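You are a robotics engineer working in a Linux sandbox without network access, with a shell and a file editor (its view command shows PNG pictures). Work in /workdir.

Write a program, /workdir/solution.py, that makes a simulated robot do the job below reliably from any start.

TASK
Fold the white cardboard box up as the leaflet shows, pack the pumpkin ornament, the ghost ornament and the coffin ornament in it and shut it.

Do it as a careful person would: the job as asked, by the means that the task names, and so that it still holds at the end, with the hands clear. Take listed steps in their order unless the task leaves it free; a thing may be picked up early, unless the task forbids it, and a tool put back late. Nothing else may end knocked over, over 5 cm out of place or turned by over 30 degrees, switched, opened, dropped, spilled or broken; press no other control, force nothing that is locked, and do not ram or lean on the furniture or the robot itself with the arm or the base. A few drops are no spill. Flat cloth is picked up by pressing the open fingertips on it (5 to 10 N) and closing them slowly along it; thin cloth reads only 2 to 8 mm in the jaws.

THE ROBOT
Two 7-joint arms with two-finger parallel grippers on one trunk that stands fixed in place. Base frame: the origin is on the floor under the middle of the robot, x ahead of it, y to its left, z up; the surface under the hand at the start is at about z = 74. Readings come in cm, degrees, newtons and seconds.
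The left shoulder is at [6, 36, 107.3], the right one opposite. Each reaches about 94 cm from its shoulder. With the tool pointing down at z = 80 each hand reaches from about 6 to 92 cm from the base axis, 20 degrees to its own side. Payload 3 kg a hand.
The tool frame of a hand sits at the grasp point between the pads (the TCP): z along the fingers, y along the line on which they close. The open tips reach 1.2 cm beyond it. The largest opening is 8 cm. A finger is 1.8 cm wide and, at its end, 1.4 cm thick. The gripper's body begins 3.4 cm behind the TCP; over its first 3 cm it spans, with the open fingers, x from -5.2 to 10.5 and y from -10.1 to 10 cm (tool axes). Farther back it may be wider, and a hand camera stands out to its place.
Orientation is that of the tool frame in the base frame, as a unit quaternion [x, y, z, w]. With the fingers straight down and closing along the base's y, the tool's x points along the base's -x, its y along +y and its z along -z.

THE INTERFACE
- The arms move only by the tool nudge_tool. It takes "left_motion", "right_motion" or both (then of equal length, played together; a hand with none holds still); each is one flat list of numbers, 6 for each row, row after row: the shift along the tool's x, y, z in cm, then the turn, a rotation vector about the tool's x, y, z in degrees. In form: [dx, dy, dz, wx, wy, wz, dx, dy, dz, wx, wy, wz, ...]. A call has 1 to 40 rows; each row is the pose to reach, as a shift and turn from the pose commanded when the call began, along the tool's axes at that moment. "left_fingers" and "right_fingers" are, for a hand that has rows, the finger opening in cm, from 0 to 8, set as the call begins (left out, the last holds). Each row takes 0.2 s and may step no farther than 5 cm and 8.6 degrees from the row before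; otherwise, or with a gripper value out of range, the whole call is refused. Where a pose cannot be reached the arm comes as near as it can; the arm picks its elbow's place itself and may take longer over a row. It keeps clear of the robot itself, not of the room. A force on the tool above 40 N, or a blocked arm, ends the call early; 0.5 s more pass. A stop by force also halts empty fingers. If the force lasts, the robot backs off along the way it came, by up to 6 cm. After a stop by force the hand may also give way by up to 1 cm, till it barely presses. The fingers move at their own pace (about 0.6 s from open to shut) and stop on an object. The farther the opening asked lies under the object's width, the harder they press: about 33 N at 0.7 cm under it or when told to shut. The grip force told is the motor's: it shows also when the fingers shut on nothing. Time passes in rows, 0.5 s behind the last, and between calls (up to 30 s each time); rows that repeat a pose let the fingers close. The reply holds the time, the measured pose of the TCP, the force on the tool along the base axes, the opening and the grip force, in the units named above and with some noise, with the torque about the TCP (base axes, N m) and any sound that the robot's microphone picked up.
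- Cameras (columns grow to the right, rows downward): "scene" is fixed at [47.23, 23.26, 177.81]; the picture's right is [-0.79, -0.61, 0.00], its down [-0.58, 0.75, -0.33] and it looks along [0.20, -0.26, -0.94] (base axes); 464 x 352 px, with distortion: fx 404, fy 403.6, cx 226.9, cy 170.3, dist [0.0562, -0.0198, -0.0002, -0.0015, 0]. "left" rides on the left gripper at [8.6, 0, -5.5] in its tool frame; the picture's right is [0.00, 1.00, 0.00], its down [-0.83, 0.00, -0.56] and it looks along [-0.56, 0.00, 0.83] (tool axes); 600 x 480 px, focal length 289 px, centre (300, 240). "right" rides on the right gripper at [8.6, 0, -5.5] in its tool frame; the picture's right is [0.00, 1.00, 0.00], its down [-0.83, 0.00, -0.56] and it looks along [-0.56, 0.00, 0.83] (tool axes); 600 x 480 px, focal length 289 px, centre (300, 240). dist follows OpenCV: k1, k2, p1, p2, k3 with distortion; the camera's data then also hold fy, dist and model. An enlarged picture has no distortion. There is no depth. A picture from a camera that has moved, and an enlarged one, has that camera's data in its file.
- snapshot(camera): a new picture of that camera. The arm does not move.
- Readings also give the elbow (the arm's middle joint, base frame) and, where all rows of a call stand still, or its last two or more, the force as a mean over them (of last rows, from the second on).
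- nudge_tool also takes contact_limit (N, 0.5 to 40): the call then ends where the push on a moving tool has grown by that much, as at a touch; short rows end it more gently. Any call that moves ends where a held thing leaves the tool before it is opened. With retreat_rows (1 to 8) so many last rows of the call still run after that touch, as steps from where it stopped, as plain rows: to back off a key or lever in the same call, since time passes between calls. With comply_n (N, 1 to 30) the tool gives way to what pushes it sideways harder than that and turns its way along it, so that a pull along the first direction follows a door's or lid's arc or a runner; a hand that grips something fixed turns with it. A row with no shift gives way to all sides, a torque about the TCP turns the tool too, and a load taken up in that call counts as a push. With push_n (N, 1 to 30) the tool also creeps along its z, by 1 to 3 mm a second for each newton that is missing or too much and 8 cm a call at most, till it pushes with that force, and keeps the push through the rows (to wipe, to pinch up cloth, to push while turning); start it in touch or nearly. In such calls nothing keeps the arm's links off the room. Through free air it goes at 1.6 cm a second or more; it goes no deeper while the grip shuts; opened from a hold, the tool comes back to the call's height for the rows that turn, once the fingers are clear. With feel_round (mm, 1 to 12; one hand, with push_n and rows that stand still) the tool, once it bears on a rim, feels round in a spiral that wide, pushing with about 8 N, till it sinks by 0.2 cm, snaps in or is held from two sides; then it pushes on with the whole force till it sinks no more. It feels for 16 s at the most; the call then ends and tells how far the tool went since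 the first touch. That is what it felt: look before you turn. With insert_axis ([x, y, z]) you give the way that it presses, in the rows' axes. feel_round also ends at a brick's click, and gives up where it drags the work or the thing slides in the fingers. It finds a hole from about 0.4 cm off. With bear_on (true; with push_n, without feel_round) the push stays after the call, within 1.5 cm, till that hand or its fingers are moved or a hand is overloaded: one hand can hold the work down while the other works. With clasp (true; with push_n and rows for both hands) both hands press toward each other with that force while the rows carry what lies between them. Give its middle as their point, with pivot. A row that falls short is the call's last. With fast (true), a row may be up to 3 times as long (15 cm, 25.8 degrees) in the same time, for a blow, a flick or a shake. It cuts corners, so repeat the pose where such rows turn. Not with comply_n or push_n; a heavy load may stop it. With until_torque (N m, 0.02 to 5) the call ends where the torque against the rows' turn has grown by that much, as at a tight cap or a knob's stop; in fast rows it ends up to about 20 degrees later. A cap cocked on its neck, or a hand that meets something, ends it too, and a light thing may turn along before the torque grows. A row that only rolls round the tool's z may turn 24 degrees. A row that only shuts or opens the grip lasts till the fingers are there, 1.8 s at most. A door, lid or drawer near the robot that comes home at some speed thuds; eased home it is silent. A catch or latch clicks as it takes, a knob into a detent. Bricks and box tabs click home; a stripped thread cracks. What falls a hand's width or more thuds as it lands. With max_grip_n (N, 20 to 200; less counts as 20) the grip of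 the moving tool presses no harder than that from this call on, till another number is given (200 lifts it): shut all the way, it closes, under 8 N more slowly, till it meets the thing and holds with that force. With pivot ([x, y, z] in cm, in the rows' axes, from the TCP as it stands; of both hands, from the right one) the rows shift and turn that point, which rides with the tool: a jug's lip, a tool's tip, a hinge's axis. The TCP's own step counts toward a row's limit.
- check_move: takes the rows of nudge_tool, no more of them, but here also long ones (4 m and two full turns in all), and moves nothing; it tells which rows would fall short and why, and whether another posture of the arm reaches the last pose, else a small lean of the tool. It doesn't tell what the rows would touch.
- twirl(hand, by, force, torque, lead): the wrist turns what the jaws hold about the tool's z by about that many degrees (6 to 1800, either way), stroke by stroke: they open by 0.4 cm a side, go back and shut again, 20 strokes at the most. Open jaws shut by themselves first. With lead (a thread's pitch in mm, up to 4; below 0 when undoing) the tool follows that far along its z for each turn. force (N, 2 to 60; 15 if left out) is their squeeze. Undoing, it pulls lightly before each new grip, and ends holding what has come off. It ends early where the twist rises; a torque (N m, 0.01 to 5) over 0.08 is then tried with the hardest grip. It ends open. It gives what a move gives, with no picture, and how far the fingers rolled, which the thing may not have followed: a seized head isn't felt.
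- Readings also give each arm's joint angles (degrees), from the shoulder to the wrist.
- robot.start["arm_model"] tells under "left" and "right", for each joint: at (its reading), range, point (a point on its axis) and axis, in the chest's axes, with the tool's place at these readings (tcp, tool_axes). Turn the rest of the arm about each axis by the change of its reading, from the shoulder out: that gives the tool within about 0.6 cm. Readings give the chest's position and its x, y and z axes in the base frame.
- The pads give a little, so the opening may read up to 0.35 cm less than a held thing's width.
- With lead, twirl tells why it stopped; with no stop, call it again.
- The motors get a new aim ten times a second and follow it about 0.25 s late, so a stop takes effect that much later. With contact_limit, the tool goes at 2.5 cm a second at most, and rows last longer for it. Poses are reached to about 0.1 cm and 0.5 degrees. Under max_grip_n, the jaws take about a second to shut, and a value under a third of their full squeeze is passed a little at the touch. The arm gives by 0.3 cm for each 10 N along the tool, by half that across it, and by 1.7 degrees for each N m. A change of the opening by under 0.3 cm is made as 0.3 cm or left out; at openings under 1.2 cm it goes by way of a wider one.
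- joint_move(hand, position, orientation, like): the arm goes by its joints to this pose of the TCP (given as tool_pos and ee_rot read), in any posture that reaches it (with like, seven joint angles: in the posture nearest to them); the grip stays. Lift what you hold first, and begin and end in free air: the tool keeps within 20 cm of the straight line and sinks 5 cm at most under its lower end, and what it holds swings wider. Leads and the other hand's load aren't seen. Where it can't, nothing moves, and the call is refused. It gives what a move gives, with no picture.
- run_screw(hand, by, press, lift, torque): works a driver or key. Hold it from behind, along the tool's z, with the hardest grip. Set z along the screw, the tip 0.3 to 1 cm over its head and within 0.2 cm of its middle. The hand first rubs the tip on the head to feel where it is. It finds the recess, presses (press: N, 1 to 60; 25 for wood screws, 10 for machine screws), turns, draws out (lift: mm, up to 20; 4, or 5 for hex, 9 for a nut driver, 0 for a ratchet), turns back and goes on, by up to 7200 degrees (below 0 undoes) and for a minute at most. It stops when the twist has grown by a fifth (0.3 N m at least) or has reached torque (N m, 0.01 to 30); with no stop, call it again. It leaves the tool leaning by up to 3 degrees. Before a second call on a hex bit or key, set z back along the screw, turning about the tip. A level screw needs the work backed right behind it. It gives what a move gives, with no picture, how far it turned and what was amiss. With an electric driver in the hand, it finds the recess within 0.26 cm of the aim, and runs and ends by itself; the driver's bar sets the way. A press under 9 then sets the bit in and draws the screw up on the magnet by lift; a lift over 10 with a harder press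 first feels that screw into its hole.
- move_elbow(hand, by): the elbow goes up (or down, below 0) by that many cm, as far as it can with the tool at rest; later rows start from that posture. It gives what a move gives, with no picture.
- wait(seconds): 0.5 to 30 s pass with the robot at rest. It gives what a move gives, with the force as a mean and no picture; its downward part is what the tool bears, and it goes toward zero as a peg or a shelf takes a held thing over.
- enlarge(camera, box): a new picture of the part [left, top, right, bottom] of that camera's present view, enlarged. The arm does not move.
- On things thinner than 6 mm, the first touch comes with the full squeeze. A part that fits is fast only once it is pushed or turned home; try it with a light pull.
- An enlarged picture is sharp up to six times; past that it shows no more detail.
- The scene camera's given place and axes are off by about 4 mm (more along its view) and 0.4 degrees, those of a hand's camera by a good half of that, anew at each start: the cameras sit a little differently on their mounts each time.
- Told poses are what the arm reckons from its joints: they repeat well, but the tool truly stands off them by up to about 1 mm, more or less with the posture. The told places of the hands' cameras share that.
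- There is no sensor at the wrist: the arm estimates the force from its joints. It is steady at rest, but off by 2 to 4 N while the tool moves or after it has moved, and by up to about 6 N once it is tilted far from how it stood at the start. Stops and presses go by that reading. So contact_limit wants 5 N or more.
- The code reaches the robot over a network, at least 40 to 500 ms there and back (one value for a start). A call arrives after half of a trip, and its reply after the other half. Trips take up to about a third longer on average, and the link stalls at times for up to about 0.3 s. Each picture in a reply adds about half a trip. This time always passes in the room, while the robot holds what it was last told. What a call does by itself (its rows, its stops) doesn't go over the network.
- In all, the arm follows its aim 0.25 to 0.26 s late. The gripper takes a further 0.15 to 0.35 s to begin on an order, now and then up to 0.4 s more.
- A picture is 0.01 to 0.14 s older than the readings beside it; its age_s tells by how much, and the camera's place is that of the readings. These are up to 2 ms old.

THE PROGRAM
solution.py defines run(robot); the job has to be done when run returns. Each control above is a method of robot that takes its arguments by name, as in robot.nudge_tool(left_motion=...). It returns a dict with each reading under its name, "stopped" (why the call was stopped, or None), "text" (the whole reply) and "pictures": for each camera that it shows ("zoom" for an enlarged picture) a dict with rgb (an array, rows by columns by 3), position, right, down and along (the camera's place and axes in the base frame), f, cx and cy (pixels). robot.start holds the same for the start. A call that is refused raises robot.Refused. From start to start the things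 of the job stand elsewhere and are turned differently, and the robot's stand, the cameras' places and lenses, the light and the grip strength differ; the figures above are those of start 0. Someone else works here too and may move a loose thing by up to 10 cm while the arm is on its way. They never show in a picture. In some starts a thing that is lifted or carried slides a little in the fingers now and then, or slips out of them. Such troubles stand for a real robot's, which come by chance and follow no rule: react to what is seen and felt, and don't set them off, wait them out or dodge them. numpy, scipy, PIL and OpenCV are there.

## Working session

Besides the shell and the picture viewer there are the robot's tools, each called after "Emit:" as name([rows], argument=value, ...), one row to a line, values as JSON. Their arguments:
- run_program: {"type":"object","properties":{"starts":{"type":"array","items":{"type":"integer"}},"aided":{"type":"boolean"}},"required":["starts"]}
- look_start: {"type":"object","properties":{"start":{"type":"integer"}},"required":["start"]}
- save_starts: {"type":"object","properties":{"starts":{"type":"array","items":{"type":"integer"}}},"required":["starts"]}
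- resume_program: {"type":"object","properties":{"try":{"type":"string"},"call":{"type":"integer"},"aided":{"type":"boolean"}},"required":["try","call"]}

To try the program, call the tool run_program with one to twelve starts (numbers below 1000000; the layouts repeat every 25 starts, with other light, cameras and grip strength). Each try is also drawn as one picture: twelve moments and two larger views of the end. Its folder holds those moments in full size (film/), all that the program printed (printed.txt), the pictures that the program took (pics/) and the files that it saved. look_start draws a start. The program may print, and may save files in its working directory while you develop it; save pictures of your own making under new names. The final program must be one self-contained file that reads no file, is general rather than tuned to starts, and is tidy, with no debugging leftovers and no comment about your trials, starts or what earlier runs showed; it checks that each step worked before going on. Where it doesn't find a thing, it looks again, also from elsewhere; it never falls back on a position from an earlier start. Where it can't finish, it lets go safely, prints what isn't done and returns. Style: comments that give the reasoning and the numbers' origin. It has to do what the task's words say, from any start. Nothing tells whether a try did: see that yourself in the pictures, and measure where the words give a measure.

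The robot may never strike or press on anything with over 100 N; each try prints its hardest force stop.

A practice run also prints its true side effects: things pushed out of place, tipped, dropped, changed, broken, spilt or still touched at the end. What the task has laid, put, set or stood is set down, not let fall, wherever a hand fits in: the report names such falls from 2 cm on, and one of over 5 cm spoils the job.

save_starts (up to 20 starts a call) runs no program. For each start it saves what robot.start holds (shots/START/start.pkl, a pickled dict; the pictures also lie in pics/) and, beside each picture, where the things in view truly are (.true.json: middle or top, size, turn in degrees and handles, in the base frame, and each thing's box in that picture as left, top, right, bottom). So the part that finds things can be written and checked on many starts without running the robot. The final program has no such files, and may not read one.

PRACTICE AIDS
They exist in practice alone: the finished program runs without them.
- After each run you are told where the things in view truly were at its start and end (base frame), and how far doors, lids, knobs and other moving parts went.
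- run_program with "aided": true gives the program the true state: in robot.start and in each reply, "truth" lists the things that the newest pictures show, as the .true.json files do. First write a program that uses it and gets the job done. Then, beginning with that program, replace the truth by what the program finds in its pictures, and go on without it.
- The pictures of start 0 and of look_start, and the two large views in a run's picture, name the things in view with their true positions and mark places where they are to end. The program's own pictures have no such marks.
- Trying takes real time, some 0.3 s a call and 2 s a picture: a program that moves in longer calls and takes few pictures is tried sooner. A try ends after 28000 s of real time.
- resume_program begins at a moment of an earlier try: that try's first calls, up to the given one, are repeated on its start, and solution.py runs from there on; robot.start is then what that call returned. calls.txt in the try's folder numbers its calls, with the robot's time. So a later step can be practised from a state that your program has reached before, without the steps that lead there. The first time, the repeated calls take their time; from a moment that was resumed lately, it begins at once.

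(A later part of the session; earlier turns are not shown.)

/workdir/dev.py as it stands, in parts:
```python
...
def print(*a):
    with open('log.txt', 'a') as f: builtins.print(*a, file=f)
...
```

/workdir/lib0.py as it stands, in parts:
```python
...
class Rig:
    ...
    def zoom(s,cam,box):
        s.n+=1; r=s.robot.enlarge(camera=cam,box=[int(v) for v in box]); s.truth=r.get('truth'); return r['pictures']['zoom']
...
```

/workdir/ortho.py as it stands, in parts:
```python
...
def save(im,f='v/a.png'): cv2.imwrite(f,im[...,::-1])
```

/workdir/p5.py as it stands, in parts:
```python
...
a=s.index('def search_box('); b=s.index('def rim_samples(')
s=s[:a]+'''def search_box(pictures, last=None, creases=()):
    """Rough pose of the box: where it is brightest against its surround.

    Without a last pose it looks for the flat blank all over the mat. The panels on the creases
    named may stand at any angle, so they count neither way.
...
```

```bash
cd /workdir; sed -n 1554,1655p solution.py
```

```text
        start = self.jaws(*cupping(153))
        away = start.up(4).shifted(box.v * -9)
        self.move(hand, self.aim[hand].up(1).shifted(box.v * -6), Pose(away.place, self.aim[hand].axes))
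        self.move(hand, away, start.shifted(start.axes[:, 2] * -3), fingers=cupping(153)[3])
        self.move(hand, start, step=0.4, hold=1)
        for first in (153, 160, 160, 160):
            self.move(hand, *(self.jaws(*cupping(lid)) for lid in range(first, 168)), hold=1)
            if self.lag(hand)[2] < 0.3:
                break
            # The flap has landed on the wall's top, so the box stands a little further off.
            self.move(hand, self.jaws(*cupping(160)), step=0.4)
            self.box = box.moved(*self.box.at(0, 0.3, 0)[:2], box.yaw)
        else:
            raise Trouble("the flap does not pass the front wall")
        inward, up, tilt, _ = cupping(167)
        self.work(hand, self.jaws(inward, up, tilt - 8, 5.5), fingers=5.5, step=0.5, hold=2)

    def press_lid_home(self):
        hand = self.box.front
        self.move(hand, self.jaws(3.3, 5.6, 15, 5.5), step=0.3, swing=2, hold=1)
        self.move(hand, self.jaws(3.3, HEIGHT - 0.2, 15, 5.5), step=0.2, hold=10)

    def lid_angle(self):
        """180 when the lid lies level on the box."""
        return self.angle("back wall") + self.angle("lid")

    def shut(self):
        back, front = self.box.back, self.box.front
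        self.station(back, out=LID_STATION)
        if self.lid_angle() < 150:
            # Leaning this far, the front hand holds the box and stays out of the lid's way.
            on_wall = resting(leaning(55, -self.box.v), self.box.at(0, -EAR, HEIGHT + 0.05), 5)
            self.station(front, on_wall.axes, fingers=5)
            self.fly(front, on_wall.up(1.2))
            self.press(front, on_wall, 16)
            if self.angle("back wall") < 18:
                self.look(back, out=LID_STATION)
                self.raise_lid()
            self.swing_lid_over()
            self.release(front)
            self.tuck_flap()
        else:  # the flap is in already and only the last push is lacking
            above = self.jaws(3.3, 10, 15, 5.5)
            self.station(front, above.axes, fingers=5.5)
            self.fly(front, above)
        self.press_lid_home()
        for hand in (back, front):
            self.release(hand)
            self.station(hand)
        self.wait(5)  # a lid that isn't held by its flap opens within this time
        self.box = self.box.folded(BACK_SHAPES["shut"])
        self.look(back, *BACK_SHAPES["shut"], out=12)  # from here a raised lid would stand out against the mat
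        if self.lid_angle() < 175:
            raise Trouble("the lid did not stay shut")

    # ---- when something goes wrong

    def let_go(self):
        """Open a little, back away along the fingers, and then each hand to its own side."""
        for stage in ("open", "back", "aside"):
            for hand, side in zip(HANDS, (1, -1)):
                here = self.pose(hand)
                try:
                    if stage == "open":
                        self.move(hand, here, fingers=min(8, self.opening(hand) + 1), step=0.5, hold=3,
                                  max_grip_n=200)
                    elif here.place[2] < CLEAR:
                        shift = here.axes[:, 2] * -4 if stage == "back" else np.array([0, 8 * side, 6])
                        self.move(hand, here.shifted(shift), step=1)
                except Trouble:
                    pass  # a hand that is stopped here still gets its next stage


def run(robot):
    job = Job(robot)
    # What is to be done, the step that does it, and the creases that it may leave at any angle.
    plan = [
        ("find the blank", lambda: job.strip or job.find_box(), ()),
        ("raise the sides", job.raise_sides, [side_name(su) for su in (1, -1)]),
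        ("fold the back ears", lambda: job.fold_ears(1), [ear_name(su, 1) for su in (1, -1)]),
        ("fold the front ears", lambda: job.fold_ears(-1), [ear_name(su, -1) for su in (1, -1)]),
        ("lock the front wall", job.lock_front_wall, ["front wall", "wall top", "inner wall"]),
        ("fold the flap and the wings", job.fold_lid_panels, ["flap", wing_name(1), wing_name(-1)]),
        *((f"pack the {name}", lambda name=name: job.pack(name), ()) for name in SLOTS),
        ("shut the lid", job.shut, ["back wall", "lid", "flap"]),
        ("take the hands away", lambda: [job.park(hand) for hand in HANDS], ()),
    ]
    for number, (what, step, creases) in enumerate(plan):
        for attempt in range(4):
            try:
                if attempt:
                    job.find_box(creases)
                step()
                break
            except (Trouble, robot.Refused, ValueError) as trouble:  # the last if a picture gives nothing to fit
                print(f"Trying to {what}: {trouble}")
                job.let_go()
        else:
            print("Not done:", "; ".join(entry[0] for entry in plan[number:]))
            return
    print("The box is folded, packed and shut.")
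```

```bash
cd /workdir && ls; ls v | head -80; grep -n "^    def \|^def \|^class \|# ----" solution.py
```

```text
build.py
check.py
clr.py
dev.py
dry.py
e1.py
e10.py
e11.py
e12.py
e13.py
e14.py
e15.py
e16.py
e17.py
e18.py
e19.py
e2.py
e20.py
e21.py
e22.py
e23.py
e24.py
e25.py
e25_ok.py
e3.py
e4.py
e5.py
e6.py
e7.py
e8.py
e9.py
ed.py
geo.py
last.sh
lib0.py
lib1.py
lib2.py
lib3.py
lint.py
lk.py
log.txt
mk.py
mont.py
o1.py
o2.py
o3.py
old_vision.py
ortho.py
p1.py
p2.py
p3.py
p4.py
p5.py
p6.py
p7.py
pics
qq.py
rep.py
runs
shots
solution.py
src
src_055
src_058
src_061
src_064
src_067
start0
t1.py
t10.py
t11.py
t12.py
t13.py
t14.py
t15.py
t16.py
t17.py
t18.py
t19.py
t2.py
t20.py
t21.out
t21.py
t22.py
t23.py
t24.py
t25.py
t26.py
t27.py
t28.py
t29.py
t3.py
t4.py
t5.py
t6.py
t7.py
t8.py
t9.py
v
vis.py
a.png
b.png
cre.pkl
d1.txt
20:class Trouble(Exception):
24:class Dropped(Trouble):
28:# ---------------------------------------------------------------- small maths
30:def sind(angle):
34:def cosd(angle):
38:def unit(vector):
42:def turn(axis, angle):
47:def wrapped(angle):
51:def ramp(value, low, high):
56:def both_halves(half):
60:def steps(start, end, size):
65:# -------------------------------------------------------------------- the box
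83:def side_name(su):
87:def ear_name(su, sv):
91:def wing_name(su):
95:def blank_panels():
136:def hanging_on(creases):
145:def apart_from(creases):
149:def within(outline, points):
156:class Box:
159:    def __init__(self, x, y, yaw, angles=None):
172:    def at(self, u, v, z):
175:    def holds(self, point):
179:    def moved(self, x, y, yaw):
182:    def folded(self, angles):
185:    def frames(self):
196:    def corners(self):
202:# --------------------------------------------------------------------- vision
209:class Picture:
212:    def __init__(self, camera, data, mount=np.zeros(6), blockers=()):
220:    def place(self, mount=None):
227:    def project(self, points, mount=None):
234:    def shows(self, points):
246:class Plan:
249:    def __init__(self, picture, xs, ys, height, scale, tint=1):
257:def card_tint(box, pictures):
266:def shadow(box, eye, corner, scale, shape, panels=PANELS):
275:def search_box(pictures, last=None, creases=()):
310:def free_strip(pictures, box):
326:def rim_samples():
348:def placed(frames, panel, points):
354:def first_hit(frames, eye, points):
366:def edge_axes(picture, rim, along):
374:def cross_sections(pixels, normal, tangent, offsets):
380:class Edges:
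386:    def __init__(self, box, picture, panels=PANELS):
405:    def drops(self, offsets):
413:    def find(self, reach):
423:    def misses(self, frames, mount):
428:def fit_box(box, pictures, panels=PANELS, calibrate=False, reach=0.9):
441:    def unpack(values):
445:    def misses(values):
478:def best_fit(fits):
482:def locate(box, pictures, panels=PANELS):
494:def edge_support(box, pictures, name):
519:def scan_crease(box, pictures, name):
528:def refit(box, pictures, creases):
552:def likeness(name, plan):
570:def find_patch(name, plan, box, near):
585:def match_ornament(name, plan, patch=None):
615:# --------------------------------------------------------------------- motion
628:class Pose(namedtuple("Pose", "place axes")):
629:    def shifted(self, shift):
632:    def up(self, rise):
635:    def at_least(self, height):
638:    def turned(self, centre, axis, angle):
643:def tool_axes(fingers, camera):
650:def leaning(lean, toward, camera_on_top=True):
656:def upright(heading):
661:def heading_of(axes):
665:def tip_corners(axes, opening=0):
671:def resting(axes, point, opening=0):
677:def part_at(axes, part, point):
682:def against(axes, crease, flat, angle, radius):
693:def between(start, way, step, swing):
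706:class Arms:
714:    def __init__(self, robot):
719:    def pose(self, hand):
723:    def lag(self, hand):
726:    def opening(self, hand):
729:    def wait(self, seconds):
732:    def motion(self, hand, rows):
737:    def reaches(self, hand, way):
740:    def move(self, hand, *way, fingers=None, step=3.5, swing=8, hold=0, **options):
760:    def work(self, hand, *way, **options):
770:    def fly(self, hand, pose, fingers=None, height=CLEAR):
782:    def park(self, hand):
794:    def raise_elbow(self, hand):
798:    def feel(self, hand, pose, depth):
808:    def press(self, hand, pose, force, touching=False):
825:    def release(self, hand):
831:# -------------------------------------------------------------------- looking
840:def toward_shoulder(hand, place, line):
845:def overhead(hand, target, height, spin=0):
852:class Lookout(Arms):
855:    def __init__(self, robot):
862:    def angle(self, crease):
865:    def picture(self, camera):
875:    def measure(self, pictures, creases=()):
887:    def survey(self):
898:    def find_box(self, creases=()):
925:    def outward(self, hand):
928:    def station(self, hand, axes=None, fingers=None, out=17):
935:    def view(self, hand, out=17):
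940:    def look(self, hand, *creases, out=17):
943:    def look_down(self, hand, *creases, u=0):
948:    def plan_round(self, place, span, scale):
952:    def wide_view(self, place):
956:    def close_view(self, place, line):
963:    def inspect(self, name, place, line):
968:    def find_ornament(self, name):
979:    def find_fallen(self, name, near):
991:# -------------------------------------------------------------------- the job
1014:class Job(Lookout):
1015:    def __init__(self, robot):
1019:    # ---- holding and moving the box
1021:    def hold_down(self, hand, v, lean):
1027:    def palm_over(self, hand, distance, lean):
1035:    def shift_box(self, x, y):
1067:    def make_room(self, x, y, front_room, lid_room):
1075:    # ---- bending a panel
1077:    def lift_edge(self, hand, axes, crease, flat, length, lag=0.33, height=CLEAR):
1115:    def bend_inward(self, hand, name, axes, crease, flat, length, bend, height=CLEAR):
1139:    def expect(self, creases, least):
1144:    # ---- leaflet step 2: the sides
1146:    def side_plan(self):
1161:    def raise_side(self):
1175:    def raise_sides(self):
1187:    # ---- leaflet step 3: the ears
1189:    def fold_ear(self, hand, su, sv):
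1208:    def fold_ears(self, sv):
1222:    # ---- leaflet steps 4 to 6: the front wall
1224:    def jaws(self, inward, up, tilt, opening):
1234:    def square_sides(self):
1249:    def raise_front_wall(self):
1275:    def roll_front_wall(self):
1290:    def seat_tabs(self):
1326:    def lock_front_wall(self):
1348:    # ---- leaflet step 8: the flap and the wings
1350:    def fold_flap(self):
1374:    def fold_wing(self, su):
1386:    def fold_lid_panels(self):
1408:    # ---- packing
1410:    def bring_in_reach(self):
1420:    def take(self, name, middle, head):
1434:    def set_down(self, name, pose):
1442:    def lay_flat(self, name):
1457:    def carry(self, name, middle, head):
1479:    def pack(self, name):
1497:    # ---- leaflet steps 7 and 9: the back wall and the lid
1499:    def raise_lid(self):
1518:    def swing_lid_over(self):
1542:    def tuck_flap(self):
1572:    def press_lid_home(self):
1577:    def lid_angle(self):
1581:    def shut(self):
1610:    # ---- when something goes wrong
1612:    def let_go(self):
1628:def run(robot):
```

```bash
cd /workdir && ls runs | head -12; ls pics | head; ls runs/001*/pics runs/002*/pics runs/003*/pics 2>/dev/null | grep -v json | head -50; sed -n 65,135p solution.py; sed -n 991,1013p solution.py; sed -n 1348,1419p solution.py
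```

```text
003_start0
004_start0
005_start0
006_start13
007_start13
008_start13
009_start13
010_start13
011_start13
012_start13
013_start13
014_start13
runs/003_start0/pics:
000_left.png
000_right.png
000_scene.png
001_zoom.png
002_zoom.png
003_zoom.png
004_zoom.png
005_zoom.png
006_zoom.png
# -------------------------------------------------------------------- the box

# The die-cut blank, measured in rectified close-up pictures. Each number is a crease.
CARD = 0.28      # thickness
SIDE = 7.65      # u of the side walls' creases
END = 8.15       # v of the front and back walls' creases
EAR = 7.88       # v of the ears' creases
WALL = 4.91      # from a wall's crease to its top
HEIGHT = WALL + CARD / 2
WING = 7.29      # u of the wings' creases
LID = 15.22      # from the lid's crease to the flap's
INNER_END = 18.45  # -v of the inner wall's free edge, between its tabs
FLAP_END = 32.38   # v of the flap's free edge
WING_WIDTH = 4.02
WHERE = {1: "far", -1: "near"}
WHICH = {1: "back", -1: "front"}


def side_name(su):
    return f"{WHERE[su]} side"


def ear_name(su, sv):
    return f"{WHERE[su]} {WHICH[sv]} ear"


def wing_name(su):
    return f"{WHERE[su]} wing"


def blank_panels():
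    """name: (parent, point on its crease, crease axis, convex outline); parents come first."""
    top, flap = END + WALL, END + WALL + LID
    panels = {
        "base": (None, None, None, both_halves([(SIDE, -END), (SIDE, END)])),
        "front wall": ("base", (0, -END), (-1, 0), both_halves([(7.8, -top), (7.8, -END)])),
        "wall top": ("front wall", (0, -top), (-1, 0), both_halves([(7.4, -13.7), (7.4, -top)])),
        "inner wall": ("wall top", (0, -13.7), (-1, 0), both_halves([(7.09, -INNER_END), (7.4, -13.7)])),
        "back wall": ("base", (0, END), (1, 0), both_halves([(SIDE, END), (SIDE, top)])),
        "lid": ("back wall", (0, top), (1, 0), both_halves([(WING, top), (WING, flap)])),
        "flap": ("lid", (0, flap), (1, 0), both_halves([(6.71, flap), (5.55, FLAP_END)])),
    }
    for su in (1, -1):
        def mirrored(outline):
            return [(su * u, v) for u, v in outline][::su]

        panels[side_name(su)] = ("base", (su * SIDE, 0), (0, -su), mirrored(
            [(SIDE, -EAR), (12.55, -EAR), (12.55, EAR), (SIDE, EAR)]))
        panels[ear_name(su, -1)] = (side_name(su), (0, -EAR), (-1, 0), mirrored(
            [(8, -EAR), (8, -13.8), (11.37, -13.8), (12.36, -11.82), (12.36, -EAR)]))
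        panels[ear_name(su, 1)] = (side_name(su), (0, EAR), (1, 0), mirrored(
            [(8, EAR), (12.36, EAR), (12.36, 11.45), (11.37, 13.43), (8, 13.43)]))
        panels[wing_name(su)] = ("lid", (su * WING, 0), (0, -su), mirrored(
            [(WING, 13.7), (8.04, 13.85), (8.85, 14.38), (9.72, 15.3), (10.53, 16.6),
             (11.31, 18.17), (11.31, 26.03), (WING, 27.62)]))
        panels[f"{WHERE[su]} tab"] = ("inner wall", (0, -INNER_END), (-1, 0), mirrored(
            [(2.5, -18.74), (5.9, -18.74), (5.9, -INNER_END), (2.5, -INNER_END)]))
    return {name: (*hinge, np.array(outline)) for name, (*hinge, outline) in panels.items()}


PANELS = blank_panels()
# Once the inner wall's tabs are in their slots, they hold all these creases at fixed angles.
TRAY = {"front wall": 89.5, "wall top": 88, "inner wall": 91,
        **{side_name(su): 89 for su in WHERE}, **{ear_name(su, sv): 90 for su in WHERE for sv in WHICH}}
# Where the three creases at each end of the box come to rest after each stroke.
FRONT_SHAPES = {stroke: dict(zip(("front wall", "wall top", "inner wall"), angles)) for stroke, angles in
                (("lifted", (0, 7, 0)), ("raised", (51, 32, 3)), ("rolled", (52, 48, 58)))}
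BACK_SHAPES = {stroke: dict(zip(("back wall", "lid", "flap"), angles)) for stroke, angles in
               (("raised", (21, 0, 62)), ("swung", (48, 41, 62)), ("shut", (88, 92, 87)))}


# -------------------------------------------------------------------- the job

# A crease keeps about 0.62 of a bend that is held for some seconds, so a panel that is to stay
# upright has to be bent to 150 degrees or more. It then springs back to rest; under least it is redone.
Bend = namedtuple("Bend", "angle seconds rest least")
SIDE_BEND = Bend(151, 7, 83, 72)  # the ears' roots meet the floor, so a side goes no further
EAR_BEND = Bend(160, 3, 90, 80)
WING_BEND = Bend(168, 5, 94, 85)
# The lid has no catch. Bent no further than this, the flap springs against the inner wall
# hard enough to hold the lid shut.
FLAP_BEND = Bend(112, 3, 62, 48)

WALL_X = 61      # of the base's middle: here the left arm reaches the far side's edge,
WING_X = 63.5    # and here the near wing's edge is still over the table
FRONT_ROOM = 22.5  # mat needed from the base's middle: to get under the inner wall,
FLAP_ROOM = 37     # to get under the flap,
LID_STATION = 33   # and how far out a hand must be to rise while the other holds the lid
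# In the task's order: (u, v) of each ornament in the box and whether the fingers close along v there.
# The fingers are 2.5 cm thick at the walls' top, so the last one goes in crosswise.
SLOTS = {"pumpkin": (3.2, 1.8, True), "ghost": (-3.2, 2.3, True), "coffin": (-1.8, -3.1, False)}
GRIP_HEIGHT = 0.75  # fingertips above an ornament's underside, so that in the box the palm clears the walls


    # ---- leaflet step 8: the flap and the wings

    def fold_flap(self):
        box, hand = self.box, self.box.back
        crease = box.at(-4.2, END + WALL + LID, 0)  # off the middle, to pass the other hand's camera
        length = FLAP_END - END - WALL - LID

        def tip(out, up, lean):
            return part_at(leaning(lean, box.v), [HALF_WIDE, 0, TIP], crease + box.v * out + UP * up)

        def pushing(angle):
            return against(leaning(42, box.v), crease + UP * CARD / 2, box.v, angle, 3.1)

        if self.angle("flap") < 10:
            axes = tool_axes(box.v * sind(6) - UP * cosd(6), -box.u)
            self.station(hand, axes, out=LID_STATION)
            crease -= box.v * self.lift_edge(hand, axes, crease, box.v, length)
            self.move(hand, self.aim[hand].up(2).shifted(box.v * 2), step=1.5)
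        self.move(hand, tip(7, 4, 0), tip(5, 1, 0), fingers=0, step=1.5)
        self.move(hand, tip(4.8, 0.25, 0), step=0.3)
        self.move(hand, tip(3.9, 0.35, 3), tip(3.4, 1.3, 15), tip(2.3, 2.3, 30), step=0.4, swing=4)
        self.move(hand, *map(pushing, steps(50, FLAP_BEND.angle, 5)), swing=4, hold=2)
        self.wait(FLAP_BEND.seconds)
        self.move(hand, *map(pushing, steps(FLAP_BEND.angle, 50, 9)), pushing(50).up(4).shifted(box.v), hold=1)
        self.box = box.folded({"flap": FLAP_BEND.rest})

    def fold_wing(self, su):
        # The hands are too close here for this one to rise, so it comes and goes low, by the flap.
        box, hand = self.box, self.box.back
        axes = leaning(32, box.v)  # which also keeps the two wrists apart
        gate = Pose(box.at(su * 11, 31, 6.5), axes)
        self.move(hand, gate)
        self.raise_elbow(hand)
        self.move(hand, Pose(box.at(su * 12, 23, 6.5), axes))
        self.bend_inward(hand, wing_name(su), axes, box.at(su * WING, 23, 0), box.u * su, WING_WIDTH, WING_BEND,
                         height=gate.place[2])
        self.move(hand, self.aim[hand].at_least(gate.place[2]), gate)

    def fold_lid_panels(self):
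        """These are bent while the lid still lies on the table, which alone can back their creases."""
        # The arms have most room with the lid before the robot's middle.
        self.make_room(WING_X, -20 * self.box.lid_side, END + 5, FLAP_ROOM)
        back, front = self.box.back, self.box.front
        self.station(back, out=LID_STATION)
        self.station(front, leaning(38, -self.box.v))
        self.hold_down(front, 17.5, 38)
        self.look(back, out=LID_STATION)
        wings = [wing_name(su) for su in (1, -1)]
        for su in (1, -1):
            if self.angle(wing_name(su)) < WING_BEND.least:
                self.fold_wing(su)
        self.look(back, *wings, out=LID_STATION)
        self.expect(wings, WING_BEND.least)  # now, since a bent flap would be in the leaning hand's way
        if self.angle("flap") < FLAP_BEND.least:
            self.fold_flap()
        self.look(back, "flap", out=LID_STATION)
        self.release(front)
        self.station(front)
        self.expect(["flap"], FLAP_BEND.least)

    # ---- packing

    def bring_in_reach(self):
        """Upright, the right hand reaches 80 cm from its shoulder, and the slots lie up to 3.5 cm off the middle."""
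        shoulder = SHOULDER["right"]
        if np.linalg.norm((self.box.origin - shoulder)[:2]) > 76.5:
            # The bent flap ends at v = 30.2, and a finger beside an ornament stands 2 cm over the board's edge.
            y = self.strip[0] + (33 if self.box.lid_side < 0 else FRONT_ROOM)
            x = shoulder[0] + np.sqrt(75.5 ** 2 - (y - shoulder[1]) ** 2)
            self.shift_box(np.clip(x, WALL_X - 2, WING_X), y)
        self.station("left", leaning(33, self.outward("left")), out=LID_STATION)
```

```bash
cd /workdir && python3 - <<'EOF'
import glob
from PIL import Image
ps=sorted(glob.glob('runs/003_start0/pics/*zoom.png'))+sorted(glob.glob('runs/004_start0/pics/*.png'))[3:9]
print([(p,Image.open(p).size) for p in ps])
W=4
M=Image.new('RGB',(480*W,380*((len(ps)+W-1)//W)))
for i,p in enumerate(ps):
    im=Image.open(p).convert('RGB'); im.thumbnail((480,380)); M.paste(im,(480*(i%W),380*(i//W)))
M.save('v/a.png')
EOF
```

```text
[('runs/003_start0/pics/001_zoom.png', (464, 354)), ('runs/003_start0/pics/002_zoom.png', (464, 354)), ('runs/003_start0/pics/003_zoom.png', (464, 354)), ('runs/003_start0/pics/004_zoom.png', (464, 354)), ('runs/003_start0/pics/005_zoom.png', (600, 480)), ('runs/003_start0/pics/006_zoom.png', (600, 480)), ('runs/004_start0/pics/002_left.png', (600, 480)), ('runs/004_start0/pics/003_zoom.png', (600, 480)), ('runs/004_start0/pics/004_zoom.png', (600, 480)), ('runs/004_start0/pics/005_zoom.png', (600, 480)), ('runs/004_start0/pics/006_zoom.png', (600, 480)), ('runs/004_start0/pics/007_zoom.png', (600, 480))]
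```

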